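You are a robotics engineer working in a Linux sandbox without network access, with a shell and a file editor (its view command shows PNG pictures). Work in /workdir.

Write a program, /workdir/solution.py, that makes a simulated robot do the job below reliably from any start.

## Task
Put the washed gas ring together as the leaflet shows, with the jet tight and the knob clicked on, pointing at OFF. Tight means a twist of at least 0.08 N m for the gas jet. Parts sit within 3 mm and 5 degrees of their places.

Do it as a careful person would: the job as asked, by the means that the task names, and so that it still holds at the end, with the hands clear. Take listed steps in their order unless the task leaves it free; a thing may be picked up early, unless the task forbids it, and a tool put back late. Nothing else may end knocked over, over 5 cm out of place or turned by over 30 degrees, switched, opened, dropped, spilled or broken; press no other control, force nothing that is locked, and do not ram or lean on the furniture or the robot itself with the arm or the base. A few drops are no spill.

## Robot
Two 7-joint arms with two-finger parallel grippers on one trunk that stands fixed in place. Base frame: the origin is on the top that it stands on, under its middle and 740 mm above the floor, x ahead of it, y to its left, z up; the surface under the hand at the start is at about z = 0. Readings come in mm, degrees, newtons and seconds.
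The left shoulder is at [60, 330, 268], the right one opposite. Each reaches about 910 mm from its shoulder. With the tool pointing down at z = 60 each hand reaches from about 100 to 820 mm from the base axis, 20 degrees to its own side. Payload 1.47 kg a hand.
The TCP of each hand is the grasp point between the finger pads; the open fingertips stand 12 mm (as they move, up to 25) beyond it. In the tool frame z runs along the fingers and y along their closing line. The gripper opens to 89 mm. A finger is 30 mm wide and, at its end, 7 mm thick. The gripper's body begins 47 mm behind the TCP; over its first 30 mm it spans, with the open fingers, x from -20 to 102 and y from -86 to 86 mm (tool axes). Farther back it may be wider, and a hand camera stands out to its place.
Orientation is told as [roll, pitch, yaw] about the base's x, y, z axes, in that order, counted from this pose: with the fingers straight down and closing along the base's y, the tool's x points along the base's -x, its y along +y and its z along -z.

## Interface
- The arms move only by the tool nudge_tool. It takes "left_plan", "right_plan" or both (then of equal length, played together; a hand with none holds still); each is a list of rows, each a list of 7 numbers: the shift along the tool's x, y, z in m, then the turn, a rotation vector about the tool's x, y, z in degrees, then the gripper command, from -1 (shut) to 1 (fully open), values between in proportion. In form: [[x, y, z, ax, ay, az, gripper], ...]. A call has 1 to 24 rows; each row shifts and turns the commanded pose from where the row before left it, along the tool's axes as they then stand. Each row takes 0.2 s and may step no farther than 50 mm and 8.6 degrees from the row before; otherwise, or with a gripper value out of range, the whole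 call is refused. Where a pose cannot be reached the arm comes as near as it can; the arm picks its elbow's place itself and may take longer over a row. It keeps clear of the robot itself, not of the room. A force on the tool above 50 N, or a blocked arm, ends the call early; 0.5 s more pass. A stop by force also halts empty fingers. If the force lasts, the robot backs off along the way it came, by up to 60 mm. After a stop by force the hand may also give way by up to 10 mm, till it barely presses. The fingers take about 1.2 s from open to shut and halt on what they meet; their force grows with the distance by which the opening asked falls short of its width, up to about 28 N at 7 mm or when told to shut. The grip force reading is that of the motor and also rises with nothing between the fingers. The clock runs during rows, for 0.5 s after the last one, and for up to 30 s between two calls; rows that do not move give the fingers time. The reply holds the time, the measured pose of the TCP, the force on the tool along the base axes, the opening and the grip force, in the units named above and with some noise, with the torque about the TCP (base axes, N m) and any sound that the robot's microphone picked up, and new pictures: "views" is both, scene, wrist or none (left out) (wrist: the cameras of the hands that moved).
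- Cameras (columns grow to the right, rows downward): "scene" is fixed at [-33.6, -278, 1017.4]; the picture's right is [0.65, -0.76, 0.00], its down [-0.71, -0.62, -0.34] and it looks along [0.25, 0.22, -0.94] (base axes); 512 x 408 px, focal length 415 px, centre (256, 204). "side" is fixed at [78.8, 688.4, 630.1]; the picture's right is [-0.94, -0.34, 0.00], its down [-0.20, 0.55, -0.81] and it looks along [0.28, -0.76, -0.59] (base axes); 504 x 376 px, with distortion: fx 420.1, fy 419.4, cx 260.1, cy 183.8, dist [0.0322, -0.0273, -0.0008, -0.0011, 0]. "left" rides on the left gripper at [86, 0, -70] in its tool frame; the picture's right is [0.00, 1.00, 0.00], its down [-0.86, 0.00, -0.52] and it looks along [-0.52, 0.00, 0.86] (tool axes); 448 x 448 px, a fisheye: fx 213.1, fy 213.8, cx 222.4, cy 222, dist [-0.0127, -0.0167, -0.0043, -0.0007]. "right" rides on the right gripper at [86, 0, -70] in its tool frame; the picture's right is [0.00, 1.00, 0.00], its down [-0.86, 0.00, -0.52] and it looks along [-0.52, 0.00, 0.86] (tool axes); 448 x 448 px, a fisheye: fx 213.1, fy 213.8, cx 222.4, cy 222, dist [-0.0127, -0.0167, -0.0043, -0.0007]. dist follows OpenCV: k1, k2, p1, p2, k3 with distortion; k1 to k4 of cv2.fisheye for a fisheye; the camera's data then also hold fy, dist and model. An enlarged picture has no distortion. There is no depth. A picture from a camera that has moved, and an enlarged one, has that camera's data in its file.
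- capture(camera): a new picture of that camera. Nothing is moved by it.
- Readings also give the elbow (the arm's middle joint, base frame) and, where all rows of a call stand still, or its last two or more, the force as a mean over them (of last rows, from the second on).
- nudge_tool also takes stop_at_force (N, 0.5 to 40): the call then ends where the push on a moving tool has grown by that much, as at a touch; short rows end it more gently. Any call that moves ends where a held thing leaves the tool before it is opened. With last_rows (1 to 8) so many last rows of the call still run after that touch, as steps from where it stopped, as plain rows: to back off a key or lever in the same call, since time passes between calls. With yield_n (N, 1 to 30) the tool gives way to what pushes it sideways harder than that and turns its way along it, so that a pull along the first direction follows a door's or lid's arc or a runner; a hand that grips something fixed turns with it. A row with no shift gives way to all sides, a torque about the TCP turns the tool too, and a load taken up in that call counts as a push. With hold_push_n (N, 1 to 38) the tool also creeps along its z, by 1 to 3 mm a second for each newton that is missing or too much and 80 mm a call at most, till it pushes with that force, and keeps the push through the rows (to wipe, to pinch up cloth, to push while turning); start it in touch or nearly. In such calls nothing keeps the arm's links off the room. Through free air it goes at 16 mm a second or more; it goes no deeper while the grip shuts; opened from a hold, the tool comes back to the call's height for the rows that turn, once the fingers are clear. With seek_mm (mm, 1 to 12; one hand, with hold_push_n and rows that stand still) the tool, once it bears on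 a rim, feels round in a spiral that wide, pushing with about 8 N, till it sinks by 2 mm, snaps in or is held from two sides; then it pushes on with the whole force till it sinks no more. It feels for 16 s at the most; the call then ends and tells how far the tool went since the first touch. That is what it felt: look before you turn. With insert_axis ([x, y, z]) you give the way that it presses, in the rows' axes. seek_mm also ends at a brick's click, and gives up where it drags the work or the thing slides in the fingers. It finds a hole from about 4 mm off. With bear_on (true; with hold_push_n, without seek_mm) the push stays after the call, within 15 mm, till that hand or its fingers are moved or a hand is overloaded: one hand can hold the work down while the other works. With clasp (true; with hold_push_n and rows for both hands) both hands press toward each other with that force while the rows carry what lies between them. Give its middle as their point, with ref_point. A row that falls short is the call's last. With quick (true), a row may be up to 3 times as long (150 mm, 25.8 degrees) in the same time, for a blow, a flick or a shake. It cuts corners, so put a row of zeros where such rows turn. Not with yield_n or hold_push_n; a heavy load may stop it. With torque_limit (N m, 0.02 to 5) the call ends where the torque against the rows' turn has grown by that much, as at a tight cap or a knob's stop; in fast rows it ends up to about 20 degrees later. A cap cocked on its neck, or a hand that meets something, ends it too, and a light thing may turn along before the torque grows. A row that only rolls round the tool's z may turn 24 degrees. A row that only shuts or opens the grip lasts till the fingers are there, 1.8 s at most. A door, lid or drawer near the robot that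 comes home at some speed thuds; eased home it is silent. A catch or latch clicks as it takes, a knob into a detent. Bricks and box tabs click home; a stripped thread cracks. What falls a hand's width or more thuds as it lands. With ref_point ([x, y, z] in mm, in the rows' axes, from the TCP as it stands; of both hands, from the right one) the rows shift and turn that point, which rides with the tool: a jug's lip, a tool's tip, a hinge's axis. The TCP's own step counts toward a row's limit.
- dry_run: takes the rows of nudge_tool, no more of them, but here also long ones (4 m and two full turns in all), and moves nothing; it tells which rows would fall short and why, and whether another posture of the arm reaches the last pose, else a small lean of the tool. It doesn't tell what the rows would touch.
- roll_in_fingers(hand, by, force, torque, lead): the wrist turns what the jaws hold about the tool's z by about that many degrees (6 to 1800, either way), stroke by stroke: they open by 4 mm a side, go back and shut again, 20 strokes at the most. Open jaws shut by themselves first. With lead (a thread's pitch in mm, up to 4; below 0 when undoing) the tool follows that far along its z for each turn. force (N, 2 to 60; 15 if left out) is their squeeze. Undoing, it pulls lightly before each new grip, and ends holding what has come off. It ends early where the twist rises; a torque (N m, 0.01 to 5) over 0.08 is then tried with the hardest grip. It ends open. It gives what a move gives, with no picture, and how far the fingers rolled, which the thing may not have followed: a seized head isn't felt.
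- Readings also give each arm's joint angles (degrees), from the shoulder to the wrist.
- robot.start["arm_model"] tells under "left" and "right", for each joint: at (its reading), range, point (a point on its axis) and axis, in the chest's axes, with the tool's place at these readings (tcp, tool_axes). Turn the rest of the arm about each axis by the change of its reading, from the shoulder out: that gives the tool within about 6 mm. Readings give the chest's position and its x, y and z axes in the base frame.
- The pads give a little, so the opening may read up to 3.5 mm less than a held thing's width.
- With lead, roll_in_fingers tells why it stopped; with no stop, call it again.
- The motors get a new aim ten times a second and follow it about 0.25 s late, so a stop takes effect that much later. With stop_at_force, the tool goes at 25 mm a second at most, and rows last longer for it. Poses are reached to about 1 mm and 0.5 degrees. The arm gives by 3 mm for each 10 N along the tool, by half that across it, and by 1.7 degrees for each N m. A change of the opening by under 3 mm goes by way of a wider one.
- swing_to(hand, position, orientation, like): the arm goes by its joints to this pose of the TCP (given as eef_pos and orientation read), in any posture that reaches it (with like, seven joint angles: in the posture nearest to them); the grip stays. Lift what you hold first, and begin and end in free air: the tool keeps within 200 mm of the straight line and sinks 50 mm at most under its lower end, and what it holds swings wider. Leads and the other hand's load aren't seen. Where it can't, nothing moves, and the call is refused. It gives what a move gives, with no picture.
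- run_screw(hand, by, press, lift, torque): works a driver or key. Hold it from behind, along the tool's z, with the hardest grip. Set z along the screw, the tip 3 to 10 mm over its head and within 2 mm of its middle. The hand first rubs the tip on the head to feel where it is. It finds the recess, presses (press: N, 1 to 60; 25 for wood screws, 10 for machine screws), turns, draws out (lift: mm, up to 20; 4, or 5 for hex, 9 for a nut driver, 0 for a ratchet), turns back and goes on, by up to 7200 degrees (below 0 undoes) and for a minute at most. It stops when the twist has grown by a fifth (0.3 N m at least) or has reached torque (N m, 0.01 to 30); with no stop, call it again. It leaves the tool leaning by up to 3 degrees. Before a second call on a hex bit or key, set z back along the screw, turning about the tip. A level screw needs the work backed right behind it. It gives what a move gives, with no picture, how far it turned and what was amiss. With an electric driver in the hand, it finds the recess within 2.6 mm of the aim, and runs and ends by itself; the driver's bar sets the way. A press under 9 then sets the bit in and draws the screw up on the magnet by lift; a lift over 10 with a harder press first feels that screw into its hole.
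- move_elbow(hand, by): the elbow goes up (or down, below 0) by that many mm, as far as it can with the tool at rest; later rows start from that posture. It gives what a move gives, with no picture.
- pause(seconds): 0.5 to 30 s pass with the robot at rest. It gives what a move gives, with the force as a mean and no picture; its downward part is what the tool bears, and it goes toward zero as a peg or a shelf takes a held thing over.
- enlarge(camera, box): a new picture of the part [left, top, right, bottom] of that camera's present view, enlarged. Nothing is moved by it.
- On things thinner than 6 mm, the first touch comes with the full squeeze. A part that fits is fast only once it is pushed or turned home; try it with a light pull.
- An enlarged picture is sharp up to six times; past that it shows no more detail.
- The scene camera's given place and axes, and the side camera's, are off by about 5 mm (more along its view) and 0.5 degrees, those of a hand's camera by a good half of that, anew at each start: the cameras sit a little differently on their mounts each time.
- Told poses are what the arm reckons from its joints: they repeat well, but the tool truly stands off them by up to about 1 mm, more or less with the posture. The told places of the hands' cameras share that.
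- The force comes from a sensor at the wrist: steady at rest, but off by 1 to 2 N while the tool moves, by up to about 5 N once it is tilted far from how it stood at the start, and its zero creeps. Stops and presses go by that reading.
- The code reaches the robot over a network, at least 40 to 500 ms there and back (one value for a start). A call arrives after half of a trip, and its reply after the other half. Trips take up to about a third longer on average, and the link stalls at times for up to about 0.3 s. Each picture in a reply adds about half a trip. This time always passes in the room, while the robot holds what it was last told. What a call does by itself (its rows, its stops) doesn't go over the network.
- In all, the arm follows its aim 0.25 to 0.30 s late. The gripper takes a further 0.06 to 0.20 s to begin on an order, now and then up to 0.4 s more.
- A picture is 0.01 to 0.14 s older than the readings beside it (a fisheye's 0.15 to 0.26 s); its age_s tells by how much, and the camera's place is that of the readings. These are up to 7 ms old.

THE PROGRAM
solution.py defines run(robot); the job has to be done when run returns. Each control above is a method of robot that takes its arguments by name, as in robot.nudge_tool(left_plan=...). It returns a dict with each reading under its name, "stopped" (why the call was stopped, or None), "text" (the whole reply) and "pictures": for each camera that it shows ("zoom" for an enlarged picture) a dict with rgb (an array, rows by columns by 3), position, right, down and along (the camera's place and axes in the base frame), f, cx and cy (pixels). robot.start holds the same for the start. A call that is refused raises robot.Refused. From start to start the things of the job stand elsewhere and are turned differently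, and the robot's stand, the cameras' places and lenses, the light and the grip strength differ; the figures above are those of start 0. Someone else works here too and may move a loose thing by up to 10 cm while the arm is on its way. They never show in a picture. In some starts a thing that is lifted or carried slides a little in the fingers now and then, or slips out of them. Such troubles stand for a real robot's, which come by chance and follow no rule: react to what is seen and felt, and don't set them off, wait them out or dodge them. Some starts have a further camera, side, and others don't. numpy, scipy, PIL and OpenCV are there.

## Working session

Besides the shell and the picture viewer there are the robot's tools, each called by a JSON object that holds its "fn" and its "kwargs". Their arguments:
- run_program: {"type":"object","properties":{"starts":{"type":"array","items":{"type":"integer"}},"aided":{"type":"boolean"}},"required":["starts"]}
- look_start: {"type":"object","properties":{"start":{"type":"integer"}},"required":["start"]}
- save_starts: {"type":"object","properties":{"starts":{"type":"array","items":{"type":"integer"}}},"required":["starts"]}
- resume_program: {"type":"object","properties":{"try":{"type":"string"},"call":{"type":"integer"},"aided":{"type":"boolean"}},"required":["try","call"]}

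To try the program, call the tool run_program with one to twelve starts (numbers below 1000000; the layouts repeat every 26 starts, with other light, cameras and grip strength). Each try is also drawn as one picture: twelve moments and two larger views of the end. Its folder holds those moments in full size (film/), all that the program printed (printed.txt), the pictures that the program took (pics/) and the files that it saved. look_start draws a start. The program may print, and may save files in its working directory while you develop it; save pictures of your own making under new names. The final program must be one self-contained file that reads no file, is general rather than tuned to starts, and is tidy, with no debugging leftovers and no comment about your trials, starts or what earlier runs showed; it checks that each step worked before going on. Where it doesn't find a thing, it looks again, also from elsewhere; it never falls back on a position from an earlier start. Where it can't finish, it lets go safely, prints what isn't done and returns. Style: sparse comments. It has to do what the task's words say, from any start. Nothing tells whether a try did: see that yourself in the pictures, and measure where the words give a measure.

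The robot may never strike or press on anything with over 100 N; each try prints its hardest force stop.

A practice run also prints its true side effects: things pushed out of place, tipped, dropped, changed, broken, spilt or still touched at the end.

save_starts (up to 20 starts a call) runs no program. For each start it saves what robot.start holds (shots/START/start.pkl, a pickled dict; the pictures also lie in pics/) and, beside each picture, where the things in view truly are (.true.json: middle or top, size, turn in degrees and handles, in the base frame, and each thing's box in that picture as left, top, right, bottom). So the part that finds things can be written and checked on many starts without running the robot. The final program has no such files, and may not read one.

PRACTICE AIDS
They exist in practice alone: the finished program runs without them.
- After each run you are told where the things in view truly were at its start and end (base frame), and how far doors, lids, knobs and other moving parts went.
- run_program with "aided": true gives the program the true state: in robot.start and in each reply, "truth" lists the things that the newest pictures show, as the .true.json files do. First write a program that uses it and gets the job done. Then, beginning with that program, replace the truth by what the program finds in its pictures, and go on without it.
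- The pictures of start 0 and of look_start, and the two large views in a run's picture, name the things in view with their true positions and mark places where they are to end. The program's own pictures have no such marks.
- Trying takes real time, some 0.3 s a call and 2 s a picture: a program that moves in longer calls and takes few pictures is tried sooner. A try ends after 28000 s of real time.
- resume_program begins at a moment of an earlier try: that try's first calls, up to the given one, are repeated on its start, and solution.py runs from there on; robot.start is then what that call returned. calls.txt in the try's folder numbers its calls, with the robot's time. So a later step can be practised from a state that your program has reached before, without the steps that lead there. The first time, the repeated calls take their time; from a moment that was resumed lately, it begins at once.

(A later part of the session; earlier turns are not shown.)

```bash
p='z_debug.py'; s=open(p).read()
s=s.replace('is_seated leave stand_up hand_over"','is_seated leave trace make_out"')
s=s.replace('if who not in ("spot",','if who not in ("spot", "settle",')
s=s.replace("(t.local, parents.get(id(t.parent)), t.lost, t.grip and tuple(t.grip))","(t.local, parents.get(id(t.parent)), t.lost, t.grip and tuple(t.grip))")
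s=s.replace("        except Trouble as e:\n            print(\"Stopped\", e)","        except (Trouble, Hopeless) as e:\n            print(\"Stopped\", e)")
s=s.replace("            _N[0] += 1\n","            _N[0] += 1\n            for t in r.get('truth') or []:\n                _TRUTH.append((_N[0], t))\n")
s=s.replace("_LOG = []","_LOG = []\n_TRUTH = []")
s+='''

def NOTE(found, evidence):
    _log(f"      guess score {found.score:.2f} ev {evidence:.1f} n {found.count} tilt {tilt(found.pose):.0f}", untwist(found.pose))


_survey0 = Job.survey


def _survey(self, thing, centre, radius, step):
    n0 = _N[0]; t0 = _time.time()
    views, guesses = _survey0(self, thing, centre, radius, step)
    truth = list({tuple(t["centre"]): t for n, t in _TRUTH if n > n0 and t["name"] == thing.part.name}.values())
    _log("SURVEY", thing.part.name, np.array(centre), radius, len(views), f"{_time.time() - t0:.0f}s", "best", [carry(g, thing.part.middle).round().tolist() for g in guesses[:2]], "truth", [(t["centre"], t.get("tilt", 0)) for t in truth])
    data = [dict(rgb=v.rgb.astype(np.float16), pose=v.pose, focal=v.focal, centre=v.centre, hiding=[(s.name, p) for s, p in v.hiding], width=89) for v in views]
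    _pickle.dump(dict(name=thing.part.name, centre=centre, radius=radius, views=data, truth=truth, guesses=guesses, body=self.body.pose), open(f"survey{_N[0]:03d}.pkl", "wb"))
    return views, guesses


Job.survey = _survey
_take0 = Job.take


def _take(self, thing, ways, points):
    r = _take0(self, thing, ways, points)
    if r:
        _log("   TOOK", thing.part.name, "w", thing.grip.width, "z", thing.grip.z, "tool tilt", round(tilt(self.arm.pose @ DOWN)), "part tilt", round(tilt(thing.pose)))
    return r


Job.take = _take
if "DROPS" in globals():
    import random as _random
    _bring0 = Job.bring
    _dropped = []

    def _bring(self, thing, goal):
        import sys
        arm, rng = self.arm, _random.Random(int(goal[0, 3] * 1000))
        if thing in _dropped or rng.random() > DROPS.get(thing.part.name.split()[-1], 0):
            return _bring0(self, thing, goal)
        _dropped.append(thing)
        rows = arm.rows(arm.low_route(goal, carry(thing.local, thing.part.hull), self.terrain(thing)))
        cut = max(rng.randrange(len(rows) // 3, len(rows)) - 2, 0)
        arm.asked = arm.width + 5
        arm.play([r if i < cut else r[:6] + [2 * arm.asked / 89 - 1] for i, r in enumerate(rows)][:cut + 4])
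        arm.play(arm.still(2))
        arm.rise(30)
        arm.grip(0)
        raise Trouble("DROPPED ON PURPOSE")

    Job.bring = _bring
'''
open(p,'w').write(s)
EOF
cat > x.py <<'EOF'
DROPS=dict(dish=.3,jet=.5,tube=.5,head=.4,ring=.5,cover=.5,crown=.5,cap=.5,support=.4,knob=.5)
EOF
./build.sh x.py
cat > t_pinch.py <<'EOF'
from t_fit import *
import time
for part,att in ((JET,turn(y=90)),(TUBE,turn(y=90)),(CAP,turn(y=180)),(CROWN,turn(y=180)),(CROWN,turn(y=90)),(RING,turn(y=44)),(COVER,turn(y=180)),(HEAD,turn(y=180)),(KNOB,turn(x=130)),(SUPPORT,turn(x=90)),(SUPPORT,turn(x=180)),(JET,np.eye(4)),(SUPPORT,shift(z=12))):
    pose=shift(300,-200,max(-lowest(part,att),0))@att; t=time.time()
    W=sorted(pinches(part,pose,np.array([240,130,0.])),key=lambda w:w[0]); t=time.time()-t
    own=carry(pose,part.hull)
    good=[]
    for c,g,gr in W:
        if clearance(hand_shape(opening(g),True),[drawn_back(pose@gr,b) for b in (0,12,30)],own)>0.2: good.append((c,g,gr))
        if len(good)>=1: break
    for c,g,gr in good:
        e=laid_down(part,g,gr)
        print(f"{part.name:12s} t{tilt(pose):.0f} n{len(W)} {t:.1f}s cost {c:.1f} w{g.width} z{g.z} pick {tilt(pose@gr@DOWN):.0f} cam {'high' if (pose@gr)[2,0]>0 else 'low'} low {lowest(hand_shape(opening(g)),pose@gr):.1f}", "insert %.0f"%tilt(gr@DOWN) if part is SUPPORT and insertable(gr) else f"end tilt {tilt(e):.0f} lean {tilt(e@gr@DOWN):.0f} gap {lowest(part,e):.1f}")
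EOF
sed -i 's/PARTS={p.name:p for p in (BODY,/PARTS={p.name:p for p in (STAND,BODY,/' t_fit.py; python3 t_pinch.py
```

```text
1744 solution.py
gas jet      t90 n196 0.1s cost 8.1 w17.6 z11 pick 15 cam low low 2.6 end tilt 5 lean 70 gap 2.8
mixing tube  t90 n504 0.2s cost 6.4 w28 z22 pick 25 cam low low 5.2 end tilt 0 lean 65 gap 0.2
flame cap    t180 n576 0.7s cost 14.2 w54 z10.4 pick 35 cam low low 2.0 end tilt 75 lean 70 gap 2.4
inner crown  t180 n864 0.8s cost 37.9 w50 z8 pick 25 cam low low 3.6 end tilt 90 lean 65 gap 0.0
inner crown  t90 n486 0.4s cost 6.4 w50 z8 pick 15 cam low low 16.9 end tilt 10 lean 65 gap 0.0
flame ring   t44 n2160 1.8s cost 3.8 w15 z6 pick 15 cam high low 32.1 end tilt 5 lean 24 gap 0.0
ring cover   t180 n1104 1.6s cost 13.4 w21.5 z8.5 pick 35 cam low low 0.9 end tilt 75 lean 70 gap 0.0
burner head  t180 n1824 3.3s cost 12.7 w40 z3 pick 35 cam low low 15.7 end tilt 75 lean 70 gap 0.0
gas knob     t130 n446 0.7s cost 10.8 w36 z5.3 pick 15 cam low low 7.8 end tilt 45 lean 70 gap 0.0
pot support  t90 n232 0.0s cost 9.5 w62 z66 pick 45 cam high low 2.8 insert 45
pot support  t180 n4 0.1s cost 43.9 w62 z66 pick 58 cam high low 1.3 end tilt 90 lean 32 gap 12.7
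gas jet      t0 n2112 1.0s cost 0.9 w17.6 z11 pick 0 cam low low 2.3 end tilt 0 lean 0 gap 0.0
pot support  t0 n388 0.1s cost 0.9 w62 z66 pick 0 cam low low 71.5 insert 0
```

```bash
cd /workdir && ls && wc -l src/*.py && cat build.sh && cat x.py
```

```text
__pycache__
base.py
build.sh
dev.py
layouts.py
lg.py
m.png
m0.png
m1.png
m2.png
m3.png
mont.py
mount0.pkl
pics
runs
shots
solution.py
src
src_old1
src_old2
start0
t1.py
t2.py
t3.py
t4.py
t5.py
t6.py
t_cal.py
t_det.py
t_drop.py
t_fit.py
t_hold.py
t_pinch.py
t_rum.py
t_show.py
t_survey.py
x.py
x_drop.py
z_debug.py
  162 src/a_geometry.py
  124 src/b_shapes.py
  321 src/c_vision.py
  241 src/d_arm.py
  655 src/e_job.py
 1503 total
#!/bin/bash
# build.sh [extra files]: debug build;  build.sh final: clean build
cd /workdir
if [ "$1" = final ]; then cat src/*.py > solution.py; else cat src/*.py "$@" z_debug.py > solution.py; fi
python3 -m py_compile solution.py && wc -l solution.py
DROPS=dict(dish=.3,jet=.5,tube=.5,head=.4,ring=.5,cover=.5,crown=.5,cap=.5,support=.4,knob=.5)
```

```bash
cd /workdir && cat src/a_geometry.py src/b_shapes.py
```

```text
"""Puts the gas ring together. Lengths are in mm and angles in degrees; poses are 4 x 4 matrices."""
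import re
from collections import namedtuple
from contextlib import suppress
from functools import cached_property, lru_cache
from itertools import product

import cv2
import numpy as np
from scipy.ndimage import gaussian_filter1d, map_coordinates, maximum_filter1d
from scipy.optimize import least_squares
from scipy.spatial import cKDTree
from scipy.spatial.transform import Rotation


class Trouble(Exception):
    """A step did not work and may be tried again."""


class Hopeless(Exception):
    """There is no use in trying again."""


# ---------------------------------------------------------------- geometry

DOWN = np.diag([-1.0, 1.0, -1.0, 1.0])


def shift(x=0.0, y=0.0, z=0.0):
    pose = np.eye(4)
    pose[:3, 3] = x, y, z
    return pose


def turn(x=0.0, y=0.0, z=0.0):
    pose = np.eye(4)
    pose[:3, :3] = Rotation.from_rotvec([x, y, z], degrees=True).as_matrix()
    return pose


def twist(six):
    return shift(*six[:3]) @ turn(*six[3:])


def untwist(pose):
    return np.r_[pose[:3, 3], Rotation.from_matrix(pose[:3, :3]).as_rotvec(degrees=True)]


def inverse(pose):
    return np.linalg.inv(pose)


def carry(pose, points):
    return np.asarray(points, float) @ pose[:3, :3].T + pose[:3, 3]


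def bearing(vector):
    return np.degrees(np.arctan2(vector[1], vector[0]))


def wrap(angle):
    return (angle + 180) % 360 - 180


def tilt(pose):
    return np.degrees(np.arccos(np.clip(pose[2, 2], -1, 1)))


def apart(a, b):
    """Level distance between two poses."""
    return np.linalg.norm(a[:2, 3] - b[:2, 3])


def level(pose, z=None):
    return shift(*pose[:2, 3], pose[2, 3] if z is None else z) @ turn(z=bearing(pose[:2, 0]))


def grid(low, high, step):
    axes = [np.linspace(a, b, int(np.ceil((b - a) / step)) + 1) for a, b in zip(low, high)]
    return np.stack(np.meshgrid(*axes, indexing="ij"), -1).reshape(-1, len(axes))


def lowest(shape, pose):
    return (shape.hull @ pose[2, :3]).min() + pose[2, 3]


class Shape:
    """A rigid thing: the edges that a camera can see and the solids that it fills."""

    def __init__(self, name, colour="black"):
        self.name, self.colour = name, colour
        self.points = self.tangents = self.hull = np.zeros((0, 3))
        self.boxes, self.lathes, self.walls = [], [], []

    def add(self, points, tangents, at, shown=True):
        self.hull = np.r_[self.hull, carry(at, points)]
        if shown:
            self.points = np.r_[self.points, carry(at, points)]
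            self.tangents = np.r_[self.tangents, tangents @ at[:3, :3].T]
        return self

    def line(self, corners, at=np.eye(4), step=2.0, closed=True):
        corners = np.array(corners, float)
        for a, b in zip(corners if closed else corners[:-1], np.roll(corners, -1, 0)):
            length = np.linalg.norm(b - a)
            n = max(1, int(length / step))
            self.add(a + np.outer((np.arange(n) + 1) / (n + 1), b - a), np.tile((b - a) / length, (n, 1)), at)
        return self

    def rectangle(self, x0, x1, y0, y1, z, **options):
        return self.line([(x0, y0, z), (x1, y0, z), (x1, y1, z), (x0, y1, z)], **options)

    def circle(self, r, z, at=np.eye(4), shown=True):
        a = np.linspace(0, 2 * np.pi, int(24 + 1.5 * r), endpoint=False)
        return self.add(np.c_[r * np.cos(a), r * np.sin(a), z + 0 * a], np.c_[-np.sin(a), np.cos(a), 0 * a], at, shown)

    def lathe(self, profile, at=np.eye(4), plain=()):
        """A solid of revolution; every corner of the (r, z) profile but the plain ones is an edge."""
        for i, (a, b) in enumerate(zip(profile, np.roll(profile, -1, 0))):
            for k, (r, z) in enumerate(np.linspace(a, b, int(np.hypot(*(b - a)) / 4) + 1, endpoint=False)):
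                if r > 0:
                    self.circle(r, z, at, k == 0 and i not in plain)
            if abs(b[1] - a[1]) > 4 and a[0] > 0:
                self.walls.append((at[:3, 3], np.array(a), b))
        corners = np.round(np.array(profile) * 10).astype(np.int32)
        mask = np.zeros(corners.max(0)[::-1] + 2, np.uint8)
        self.lathes.append((at[:3, 3], cv2.fillPoly(mask, [corners], 1) > 0))
        return self

    def box(self, low, high, at=np.eye(4), step=4.0):
        self.boxes.append((inverse(at), np.array(low, float), np.array(high, float)))
        points = grid(low, high, step)
        return self.add(points[np.any((points == low) | (points == high), 1)], None, at, shown=False)

    def join(self, other, at):
        self.boxes += [(into @ inverse(at), low, high) for into, low, high in other.boxes]
        return self.add(other.points, other.tangents, at)

    def edges(self, eye):
        """Points and tangents of the edges, with the outlines that round walls show to an eye at this place."""
        points, tangents = [self.points], [self.tangents]
        for origin, a, b in self.walls:
            (x, y, z), (dr, dz) = eye - origin, b - a
            cosine = (a[0] + (z - a[1]) * dr / dz) / (np.hypot(x, y) + 1e-6)
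            for side in (1, -1) if abs(cosine) < 0.9 else ():
                angle = np.arctan2(y, x) + side * np.arccos(cosine)
                plane = np.array([[np.cos(angle), np.sin(angle), 0], [0, 0, 1]])
                line = np.linspace(a, b, int(abs(dz) / 1.5) + 2)[1:-1] + (0.15, 0)
                points.append(origin + line @ plane)
                tangents.append(np.tile((b - a) @ plane / np.hypot(dr, dz), (len(line), 1)))
        return np.concatenate(points), np.concatenate(tangents)

    def solid(self, points):
        inside = np.zeros(points.shape[:-1], bool)
        for into, low, high in self.boxes:
            local = carry(into, points)
            inside |= np.all((local > low) & (local < high), -1)
        for origin, mask in self.lathes:
            local = (points - origin) * 10
            r, z = np.hypot(local[..., 0], local[..., 1]).round(), local[..., 2].round()
            inside |= mask[np.clip(z, -1, len(mask) - 1).astype(int), np.minimum(r, mask.shape[1] - 1).astype(int)]
        return inside


# ---------------------------------------------------------------- the things

class Part(Shape):
    """A shape with what it takes to spot it: a colour, and a face at height `top` with an outline."""

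    def __init__(self, name, colour, top, turns=(0,), spin=0):
        super().__init__(name, colour)
        self.top, self.turns, self.spin = top, turns, spin
        self.outline = Shape(name)
        self.face = np.zeros((0, 3))

    @cached_property
    def middle(self):
        return (self.hull.min(0) + self.hull.max(0)) / 2

    @cached_property
    def size(self):
        return np.linalg.norm(self.hull - self.middle, axis=1).max()

    def attitudes(self, step):
        """Poses in all orientations, about `step` apart, with the middle over the origin and the lowest point at 0."""
        for lean in range(0, 181, step):
            count = max(1, round(360 / step * np.sin(np.radians(lean))))
            for azimuth, spin in product(np.arange(count) * 360 / count, range(0, max(self.spin, 1), step)):
                pose = turn(z=azimuth) @ turn(y=lean) @ turn(z=spin) @ shift(*-self.middle)
                yield shift(z=-lowest(self, pose)) @ pose

    def round_face(self, inner, outer, *rims):
        points = grid([-outer] * 2, [outer] * 2, outer / 14)
        r = np.linalg.norm(points, axis=1)
        points = points[(r >= inner) & (r <= outer)]
        self.face = np.c_[points, np.full(len(points), self.top)]
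        for r in rims:
            self.outline.circle(r, self.top)
        return self

    def square_face(self, x0, x1, y0, y1):
        self.face = grid([x0 + 2, y0 + 2, self.top], [x1 - 2, y1 - 2, self.top], (y1 - y0) / 12 + 2)
        self.outline.rectangle(x0, x1, y0, y1, self.top)
        return self


SOCKETS = [turn(z=a) @ shift(92, 0, 58) @ turn(z=180) for a in (45, -45, 135, -135)]
SPINDLE = shift(-112, 0, 58)
SLOTS = [shift(x, -20, 12) @ turn(z=90) for x in (-69, -23, 23, 69)]
SAG = shift(z=-0.5) @ turn(y=1)  # how a support stands in a socket


def make_body():
    """Its origin lies on the table under the stud; x runs from the spindle to OFF."""
    body = Part("gas ring body", "steel", 58, range(-180, 180, 3)).square_face(-142, 98, -102, 102)
    body.rectangle(-142, 98, -102, 102, 57.7, step=8).box((-141, -101, 0), (97, 101, 57), step=8)
    for at in SOCKETS:
        body.rectangle(-12.5, 12.5, -9.5, 9.5, 18, at=at, step=3).rectangle(-9.5, 9.5, -6.5, 6.5, 18, at=at)
        body.outline.rectangle(-9.5, 9.5, -6.5, 6.5, 18, at=at, step=1)
        body.box((-12.5, -9.5, 0), (12.5, 9.5, 18), at)
        for x, y in grid([-12.5, -9.5], [12.5, 9.5], 30):
            body.line([(x, y, 0), (x, y, 18)], at, 3, closed=False)
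    body.lathe([(0, 58), (20, 58), (20, 62.5), (18.5, 64), (3, 64), (3, 72.7), (2, 74), (0, 74)], plain=(1, 4))
    body.lathe([(0, 0), (3.5, 0), (3.5, 13), (2.5, 14), (0, 14)], SPINDLE, plain=(1,))
    body.outline.circle(19.5, 63).circle(3, 72, shift(-112))
    strokes = [(-118.6, -107.3, y) for y in (24.5, 26.8, 29.2, 31.5, 36.5, 38.85)]
    strokes += [(-86.3, -77.5, y) for y in (2.1, 0.35, -5.7, -7.5)] + [(-117.1, -109, y) for y in (-24.05, -25.75)]
    for x0, x1, y in strokes:
        body.line([(x0, y, 58.2), (x1, y, 58.2)], closed=False)
    for x, y in ((-77.5, 2.1), (-77.5, -5.7), (-117.1, -24.05)):
        body.line([(x, y, 58.2), (x, y - 6.4, 58.2)], closed=False)
    return body


def make_holder(filled):
    holder = Part("draining holder", "blue", 12, range(-180, 180, 4)).square_face(-90, 90, -34, 34)
    holder.rectangle(-89.7, 89.7, -33.7, 33.7, 11.7, step=4).box((-89, -33, 0), (89, 33, 11.5), step=8)
    for at in SLOTS:
        holder.rectangle(-12.5, 12.5, -9.5, 9.5, 20, at=at).box((-12.5, -9.5, 0), (12.5, 9.5, 20), at)
    for at in filled:
        holder.join(SUPPORT, at)
    return holder


def make_support():
    """Its origin is the foot of its post; its arm points along x."""
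    support = Part("pot support", "black", 70, range(-180, 180, 5), spin=360).square_face(-8, 54, -5, 5)
    side = [(-8, 0), (-8, 70), (54, 70), (54, 63), (8, 51), (8, 0)]
    for y in (-5, 5):
        support.line([(x, y, z) for x, z in side])
    for x, z in side[:4] + side[5:]:
        support.line([(x, -5, z), (x, 5, z)], step=0.8, closed=False)
    support.box((-8, -5, 0), (8, 5, 70)).box((0, -5, 63), (54, 5, 70))
    return support.box((0, -5, 0), (47, 5, 6.5), shift(8, 0, 51) @ turn(y=-14.6))


def make_knob():
    """Its white mark points along x."""
    knob = Part("gas knob", "red", 12, spin=180).round_face(0, 15, 18)
    knob.lathe([(0, 10), (4, 10), (4, 0), (18, 0), (18, 10.5), (16.5, 12), (0, 12)], plain=(1,))
    knob.rectangle(3, 15, -1.3, 1.3, 25.2, step=0.5).rectangle(-16.8, 16.8, -5.6, 5.6, 23.8)
    for y in (-5.8, 5.8):
        knob.line([(-15, y, 12), (15, y, 12)], closed=False)
    return knob.box((-16.8, -5.6, 10), (16.8, 5.6, 24))


BODY, SUPPORT, KNOB = make_body(), make_support(), make_knob()
HOLDER = make_holder([])
STAND = Shape("leaflet stand", None).box((0, -245, -4), (340, 265, 0), shift(120) @ turn(y=-53.9), step=10)
DISH = Part("spill dish", "black", 19).round_face(30, 66, 69.4).lathe(
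    [(20.5, 0), (64.5, 0), (69.4, 19), (65.8, 19), (61, 4), (20.5, 2.2)], plain=(0, 1))
JET = Part("gas jet", "brass", 15).round_face(0, 7, 8.7).lathe(
    [(0, 10), (3.3, 10), (3.3, 0), (8.8, 0), (8.6, 15), (4, 19), (0.9, 19), (0, 19)], plain=(1,))
TUBE = Part("mixing tube", "steel", 30).round_face(10.8, 13.2, 14, 9.8).lathe(
    [(9.8, 1.2), (11, 0), (13, 0), (14, 1), (14, 29), (13, 30), (11, 30), (9.8, 28.8)])
HEAD = Part("burner head", "steel", 13).round_face(24, 49, 51.8).lathe(
    [(14.6, 0), (20, 0), (20, 8), (51.8, 8), (51.8, 12.8), (38.5, 12.8), (38.5, 17.6), (37, 19), (35.3, 18.6),
     (35.1, 12.8), (20, 12.8), (20, 23), (19, 24), (9, 23.8), (9, 20), (14.6, 20)], plain=(14, 15))
RING = Part("flame ring", "brass", 12).round_face(42, 50, 51.8, 39.5).lathe(
    [(39.1, 0.8), (52, 0.2), (51.8, 12), (40, 12), (39.1, 11)])
COVER = Part("ring cover", "black", 12).round_face(38, 52, 54, 35.5).lathe(
    [(35, 0), (38.5, 0), (38.5, 5.3), (54.1, 5.3), (54.1, 10.5), (52.5, 12.3), (36.6, 13), (35.1, 11.4)])
CROWN = Part("inner crown", "brass", 16).round_face(14.5, 23, 25, 12.5).lathe(
    [(12, 6), (21, 6), (21, 0), (25, 0), (25, 15.6), (24.5, 16), (13, 16), (12, 15)])
CAP = Part("flame cap", "black", 13).round_face(0, 24, 26.8).lathe(
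    [(0, 0), (11.5, 0), (11.5, 7.3), (26.9, 7.3), (26.6, 13.5), (0, 15)])
```

```bash
cd /workdir && cat src/c_vision.py
```

```text
# ---------------------------------------------------------------- vision

Match = namedtuple("Match", "view points normals targets weights")
Fit = namedtuple("Fit", "pose score count matches")
RAY = np.cumsum(np.minimum(0.7 * 1.25 ** np.arange(44), 4.0))


class View:
    """A picture with its camera. `hiding` lists (shape, pose) pairs that may cover things in it."""

    def __init__(self, picture, pose=None, hiding=()):
        told = np.column_stack([picture[k] for k in ("right", "down", "along", "position")])
        self.pose = np.r_[told, [[0, 0, 0, 1]]] if pose is None else pose
        self.focal = np.array([picture["f"], picture.get("fy", picture["f"])])
        self.centre = np.array([picture["cx"], picture["cy"]])
        self.model, self.dist = picture.get("model"), picture.get("dist")
        self.rgb = cv2.GaussianBlur(picture["rgb"].astype(np.float32), (0, 0), 0.7)
        self.size = np.array(self.rgb.shape[1::-1])
        self.hiding = list(hiding)

    def project(self, points, camera=None):
        local = carry(inverse(self.pose if camera is None else camera), points)
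        r = np.maximum(np.hypot(local[..., 0], local[..., 1]), 1e-9)
        angle = np.minimum(np.arctan2(r, local[..., 2]), 1.45)
        if self.model == "fisheye":
            spread = angle * (1 + sum(k * angle ** (2 * i + 2) for i, k in enumerate(self.dist)))
        else:
            spread = np.tan(angle)
        return self.centre + self.focal * local[..., :2] * (spread / r)[..., None] - 0.5

    def framed(self, pixels, border=3):
        inside = np.all((pixels > border) & (pixels < self.size - border), -1)
        if self.model == "fisheye":
            inside &= np.linalg.norm(pixels - self.centre, axis=-1) < self.focal[0]
        return inside

    def sees(self, points, hiding=()):
        seen = self.framed(self.project(points))
        way = self.pose[:3, 3] - points[seen]
        distance = np.linalg.norm(way, axis=1, keepdims=True)
        rays = points[seen, None] + (way / distance)[:, None] * RAY[:, None]
        hidden = np.zeros(rays.shape[:2], bool)
        for shape, pose in [*self.hiding, *hiding]:
            hidden |= shape.solid(carry(inverse(pose), rays))
        seen[seen] = ~(hidden & (RAY < distance - 25)).any(1)
        return seen

    def edges(self, shape, pose):
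        """The shape's edge points that are in sight, with their pixels and their normals in the picture."""
        points, tangents = shape.edges(carry(inverse(pose), self.pose[:3, 3]))
        seen = self.sees(carry(pose, points), [(shape, pose)])
        pixels = self.project(carry(pose, points[seen]))
        along = self.project(carry(pose, points[seen] + 0.1 * tangents[seen])) - pixels
        return points[seen], pixels, along[:, ::-1] * [1, -1] / (np.linalg.norm(along, axis=1, keepdims=True) + 1e-9)

    def colours(self, pixels):
        at = [pixels[..., 1], pixels[..., 0]]
        return np.stack([map_coordinates(self.rgb[..., c], at, order=1, mode="nearest") for c in range(3)], -1)

    def scale(self, point):
        """Pixels to a mm at this point."""
        pixels = self.project(point + np.array([[0, 0, 0], [1, 0, 0], [0, 1, 0.0]]))
        return np.linalg.norm(pixels[1:] - pixels[0], axis=1).max()


def edge_peaks(view, pixels, normals, reach):
    """Places and strengths of the picture's edges along each normal."""
    offsets = np.arange(-reach - 2, reach + 3.0)
    along = normals[:, None, ::-1] * [1, -1]
    lines = pixels[:, None] + offsets[:, None] * normals[:, None]
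    profile = sum(view.colours(lines + k * along) for k in (-1.2, 0, 1.2)) / 3
    slope = np.linalg.norm(profile[:, 2:] - profile[:, :-2], axis=-1)
    before, here, after = slope[:, :-2], slope[:, 1:-1], slope[:, 2:]
    peak = (here > before) & (here >= after)
    places = offsets[2:-2] + peak * 0.5 * (before - after) / np.minimum(before - 2 * here + after, -1e-6)
    contrast = here / (gaussian_filter1d(profile.sum(-1), 3, axis=1)[:, 2:-2] + 60)
    return places, peak * contrast ** 2 / (contrast ** 2 + 0.025 ** 2)


def best_slide(normals, strengths, reach):
    """The shift in the picture that lays most model edges on picture edges."""
    energy = gaussian_filter1d(strengths, 1.0, axis=1)
    slides = grid([-reach] * 2, [reach] * 2, max(1.0, reach / 20))
    slides = slides[np.linalg.norm(slides, axis=1) <= reach]
    columns = np.round(slides @ normals.T).astype(int) + reach
    return slides[energy[np.arange(len(normals)), columns].sum(1).argmax()]


def fit(views, shape, pose, freedom, reach=3.0):
    """Lays the shape's edges on the pictures. `freedom` is how far the pose may be off, axis by axis."""
    start, freedom, change = pose, np.array(freedom, float), np.zeros(6)
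    for stage, span in enumerate((reach, 1.2, 0.7)):
        found = []
        for view in views:
            points, pixels, normals = view.edges(shape, pose)
            if len(points) < 12:
                continue
            moved = [view.project(carry(start @ twist(change + 0.01 * e), points)) for e in np.eye(6)]
            slopes = np.einsum("kni,ni->nk", np.array(moved) - pixels, normals) / 0.01
            scale = view.scale(carry(pose, points.mean(0)))
            width = int(np.clip(span * scale, 3, 70))
            places, strengths = edge_peaks(view, pixels, normals, width)
            first = normals @ best_slide(normals, strengths, width) if stage == 0 else np.zeros(len(points))
            found.append([view, points, pixels, normals, slopes, places, strengths, first, width, scale])
        if not found:
            return Fit(pose, 0.0, 0, [])
        for part in (0.25, 0.2, 0.16, 0.12, 0.1, 0.08, 0.06, 0.0):
            matrix, vector, matches = np.diag(freedom ** -2), -change * freedom ** -2, []
            for view, points, pixels, normals, slopes, places, strengths, guess, width, scale in found:
                pull = strengths * np.exp(-0.5 * ((places - guess[:, None]) / max(part * width, 0.8, 0.2 * scale)) ** 2)
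                target = (pull * places).sum(1) / (pull.sum(1) + 1e-9)
                weight = np.minimum(pull.sum(1), 1)
                matrix += slopes.T @ (slopes * weight[:, None]) / 4
                vector += slopes.T @ (weight * target) / 4
                matches.append(Match(view, points, normals, (normals * pixels).sum(1) + target, weight))
            step = np.linalg.solve(matrix, vector)
            for item in found:
                item[7] = item[4] @ step
        change += step
        pose = start @ twist(change)
    weights = np.concatenate([m.weights for m in matches])
    return Fit(pose, weights.mean(), len(weights), matches)


def likeness(rgb, colour):
    """How well pixels go with a colour's name, from 0 to 1."""
    def over(value, limit, softness):
        return 0.5 + 0.5 * np.tanh((value - limit) / softness)

    r, g, b = np.moveaxis(np.log(rgb + 4), -1, 0)
    red, blue = r - g, b - g
    if colour == "brass":
        return over(-blue, 0.48, 0.1) * over(-red, -0.6, 0.1)
    if colour == "red":
        return over(red + blue, 0.3, 0.1) * over(red, 0.35, 0.1)
    if colour == "blue":
        return over(blue - red, 0.3, 0.1)
    if colour == "wood":
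        return over(red - blue, 0.2, 0.05) * over(blue, -0.58, 0.05) * over(-red - blue, -0.25, 0.05)
    grey = over(blue - red, -0.28, 0.08) * over(red - blue, -0.25, 0.08)
    if colour == "black":
        return grey * over(-g, -np.log(105), 0.25)
    return grey * over(g, np.log(58), 0.2)


def find(view, part, centre, radius, z=0.0, turns=None, most=3):
    """Likely poses of an upright part that stands at height z near the centre, best first, with their scores."""
    size = np.abs(part.outline.points[:, :2]).max() * 1.45
    cell = max(size / 70, 0.7 / view.scale(np.r_[centre[:2], z]), radius / 350, 0.4)
    half, inner = int((radius + size) / cell), int(size / cell) + 1
    steps = np.arange(-half, half + 1) * cell
    x, y = np.meshgrid(centre[0] + steps, centre[1] + steps)
    pixels = view.project(np.dstack([x, y, np.full_like(x, z + part.top)])).astype(np.float32)
    blur = 0.4 * cell * view.scale(np.r_[centre[:2], z])
    source = cv2.GaussianBlur(view.rgb, (0, 0), blur) if blur > 0.5 else view.rgb
    flat = cv2.remap(source, pixels, None, cv2.INTER_LINEAR, borderMode=cv2.BORDER_REPLICATE)
    framed = view.framed(pixels).astype(np.float32)
    logs = np.log(flat + 20)
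    gx, gy = cv2.Sobel(logs, -1, 1, 0) / 8, cv2.Sobel(logs, -1, 0, 1) / 8
    power = (gx ** 2 + gy ** 2).sum(-1) + 0.04 ** 2
    fields = [(gx ** 2 - gy ** 2).sum(-1) / power, 2 * (gx * gy).sum(-1) / power, likeness(flat, part.colour)]
    fields = [field.astype(np.float32) * framed for field in fields]

    def sweep(field, points, weights):
        kernel = np.zeros((2 * inner + 1,) * 2, np.float32)
        at = np.round(points[:, :2] / cell).astype(int) + inner
        np.add.at(kernel, (at[:, 1], at[:, 0]), weights / len(points))
        return cv2.filter2D(field, -1, kernel, borderType=cv2.BORDER_CONSTANT)

    near = np.hypot(x - centre[0], y - centre[1]) <= radius
    found = []
    for yaw in part.turns if turns is None else turns:
        rim, tangents = carry(turn(z=yaw), part.outline.points), carry(turn(z=yaw), part.outline.tangents)
        twice = 2 * np.arctan2(tangents[:, 1], tangents[:, 0])
        edges = sweep(fields[0], rim, -np.cos(twice)) + sweep(fields[1], rim, -np.sin(twice))
        score = np.maximum(edges, 0) * sweep(fields[2], carry(turn(z=yaw), part.face), 1.0) * near
        for _ in range(most):
            row, column = np.unravel_index(score.argmax(), score.shape)
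            found.append((score[row, column], shift(x[row, column], y[row, column], z) @ turn(z=yaw)))
            cv2.circle(score, (int(column), int(row)), inner // 3 + 2, 0, -1)
    best = []
    for score, pose in sorted(found, key=lambda item: -item[0]):
        if score > 0.08 and all(apart(pose, other) > size / 4 or pose[:2, 0] @ other[:2, 0] < 0 for _, other in best):
            best.append((score, pose))
    return best[:most]


class Plan(View):
    """A view redrawn from straight above, with pixels of `cell` mm at the centre's height, as evidence for a colour."""

    def __init__(self, view, centre, radius, cell, part):
        self.reach, colour = int(1.25 * part.size / cell) + 4, part.colour
        n, eye = int(radius / cell) + self.reach, view.pose[:3, 3]
        self.pose, self.size, self.model, self.hiding = shift(*eye) @ DOWN, np.full(2, 2 * n + 1), None, []
        self.focal = np.full(2, (eye[2] - centre[2]) / cell)
        self.centre = n + 0.5 + (centre[:2] - eye[:2]) * (1, -1) / cell
        self.offsets = np.dstack(np.meshgrid(np.arange(n, -n - 1, -1) * cell, np.arange(-n, n + 1) * cell))
        pixels = view.project(centre + self.offsets @ np.eye(2, 3)).astype(np.float32)
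        source = cv2.GaussianBlur(view.rgb, (0, 0), max(0.4 * cell * view.scale(centre), 0.1))
        self.rgb = cv2.remap(source, pixels, None, cv2.INTER_LINEAR, borderMode=cv2.BORDER_REPLICATE)
        logs = np.log(self.rgb + 20)
        gx, gy = cv2.Sobel(logs, -1, 1, 0) / 8, cv2.Sobel(logs, -1, 0, 1) / 8
        power = (gx ** 2 + gy ** 2).sum(-1) + 0.04 ** 2
        grain = np.dstack([(gx ** 2 - gy ** 2).sum(-1), 2 * (gx * gy).sum(-1)]) / power[..., None]
        tone = likeness(self.rgb, colour) - 0.5
        for shape, pose in view.hiding:
            points = carry(pose, shape.hull)
            points = points[points[:, 2] < eye[2] - 40]
            hides = self.paint(self.project(points[points[:, 2] > centre[2]]), 12 / cell) > 0
            tone[hides] = np.maximum(tone[hides], 0)
            if shape.colour in (colour, None):
                same = self.paint(self.project(points), 12 / cell) > 0
                tone[same] = np.minimum(tone[same], 0)
            if len(shape.points) and len(points):
                grain[self.paint(self.edges(shape, pose)[1], 4) > 0] *= 0.2
        self.fields = (np.dstack([grain, tone]) * view.framed(pixels)[..., None]).astype(np.float32)

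    def paint(self, pixels, width):
        mask = np.zeros(self.size, np.float32)
        mask[tuple(pixels[self.framed(pixels, 0.5) & np.all(pixels < self.size - 1, 1)].round().astype(int).T[::-1])] = 1
        return cv2.dilate(mask, np.ones((int(width) | 1,) * 2, np.uint8))

    def evidence(self, part, pose, cell):
        """How much speaks for the part in this pose, shifted by each of the offsets."""
        n, m = self.size[0] // 2, self.reach
        _, pixels, normals = self.edges(part, pose)
        kernel = np.zeros((2 * m + 1, 2 * m + 1, 3), np.float32)
        twice = 2 * np.arctan2(normals[:, 1], normals[:, 0])
        column, row = np.clip(pixels.round().astype(int) - n + m, 0, 2 * m).T
        kernel[row, column, :2] = np.c_[np.cos(twice), np.sin(twice)]
        column, row = np.clip(self.project(carry(pose, part.hull)).round().astype(int) - n + m, 0, 2 * m).T
        body = np.zeros(kernel.shape[:2], np.uint8)
        body[row, column] = 1
        body = cv2.morphologyEx(body, cv2.MORPH_CLOSE, np.ones((int(5 / cell) | 1,) * 2, np.uint8))
        fringe = cv2.dilate(body, np.ones((7, 7), np.uint8)) - body
        kernel[..., 2] = WC * (body - fringe * (body.sum() / fringe.sum()))
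        return cv2.matchTemplate(self.fields, kernel, cv2.TM_CCORR)


WC = 0.2


def rummage(views, part, centre, radius, step, most=6):
    """Likely poses of a part that may lie any way up, on the table or on the gas ring, best first."""
    cell, found = max(part.size / 20, radius / 140, 0.7), []
    for floor in (0, 60, 88):
        plans = [Plan(view, np.r_[centre[:2], floor + 12], radius, cell, part) for view in views]
        m, here = plans[0].reach, []
        offsets = plans[0].offsets[m:-m, m:-m]
        near = np.linalg.norm(offsets, axis=-1) <= radius
        for pose in part.attitudes(step):
            pose = shift(*centre[:2], floor) @ pose
            score = near * sum(plan.evidence(part, pose, cell) for plan in plans)
            best = np.unravel_index(score.argmax(), score.shape)
            here.append((score[best], shift(*offsets[best]) @ pose))
        found += sorted(here, key=lambda item: -item[0])[:most]
    return [pose for _, pose in sorted(found, key=lambda item: -item[0])]


def settle(views, part, guesses):
    """The guesses that can be laid on the pictures well, best first."""
    rated = []
    for pose in guesses:
        for reach in (8, 3):
            found = fit(views, part, pose, (6, 6, 6, 12, 12, 12), reach)
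            pose = found.pose
        cell = max(part.size / 40, 0.5)
        plans = [Plan(view, carry(pose, part.middle), 0, cell, part) for view in views]
        evidence = sum(plan.evidence(part, pose, cell).item() for plan in plans)
        rated.append((found.score * evidence, found))
        NOTE(found, evidence * cell / part.size / len(views))
    return [found for rating, found in sorted(rated, key=lambda item: -item[0]) if found.score > 0.45 and rating > 0]


def NOTE(*a):
    pass


def right_way_up(part, pose):
    """The tube and the flame ring are the same either way up."""
    if part in (TUBE, RING) and tilt(pose) > 90:
        return pose @ shift(z=2 * part.middle[2]) @ turn(x=180)
    return pose


def turned_to_mark(view, pose):
    """The knob's pose with x along its white mark."""
    poses = [pose @ turn(z=yaw) for yaw in range(0, 360, 3)]
    lines = np.array([carry(each, grid([5, 0, 25], [14, 0, 25], 1)) for each in poses])
    whiteness = np.percentile(view.colours(view.project(lines)).min(-1), 25, axis=1)
    return poses[gaussian_filter1d(whiteness, 1.5, mode="wrap").argmax()]


def spot(view, part, centre, radius, z=0.0):
    """The fits of an upright part near the centre, each scored by outline, colour and edges."""
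    fits = []
    for score, pose in find(view, part, centre, radius, z):
        if part is KNOB:
            pose = turned_to_mark(view, pose)
        found = fit([view], part, pose, (3, 3, 0.01, 0.01, 0.01, 3), 3)
        fits.append(found._replace(score=found.score * score ** 0.3))
    return fits


def calibrate(fits, body):
    """What to add to the hand camera's place, and the body's pose, from views all round the body."""
    matches = [match for found in fits for match in found.matches]
    leeway = np.r_[[4, 4, 6, 0.4, 0.4, 0.4], [50, 50, 0.3, 0.1, 0.1, 10], ([0.2] * 3 + [0.03] * 3) * len(matches)]

    def misses(x):
        pose, out = body @ twist(x[6:12]), [x / leeway]
        for m, own in zip(matches, x[12:].reshape(-1, 6)):
            pixels = m.view.project(carry(pose, m.points), m.view.pose @ twist(x[:6] + own))
            miss = ((pixels * m.normals).sum(1) - m.targets) * np.sqrt(m.weights)
            out.append(miss / (1 + miss ** 2) ** 0.25)
        return np.concatenate(out)

    x = least_squares(misses, np.zeros(len(leeway)), method="lm").x
    return twist(x[:6]), level(body @ twist(x[6:12]), 0)
```

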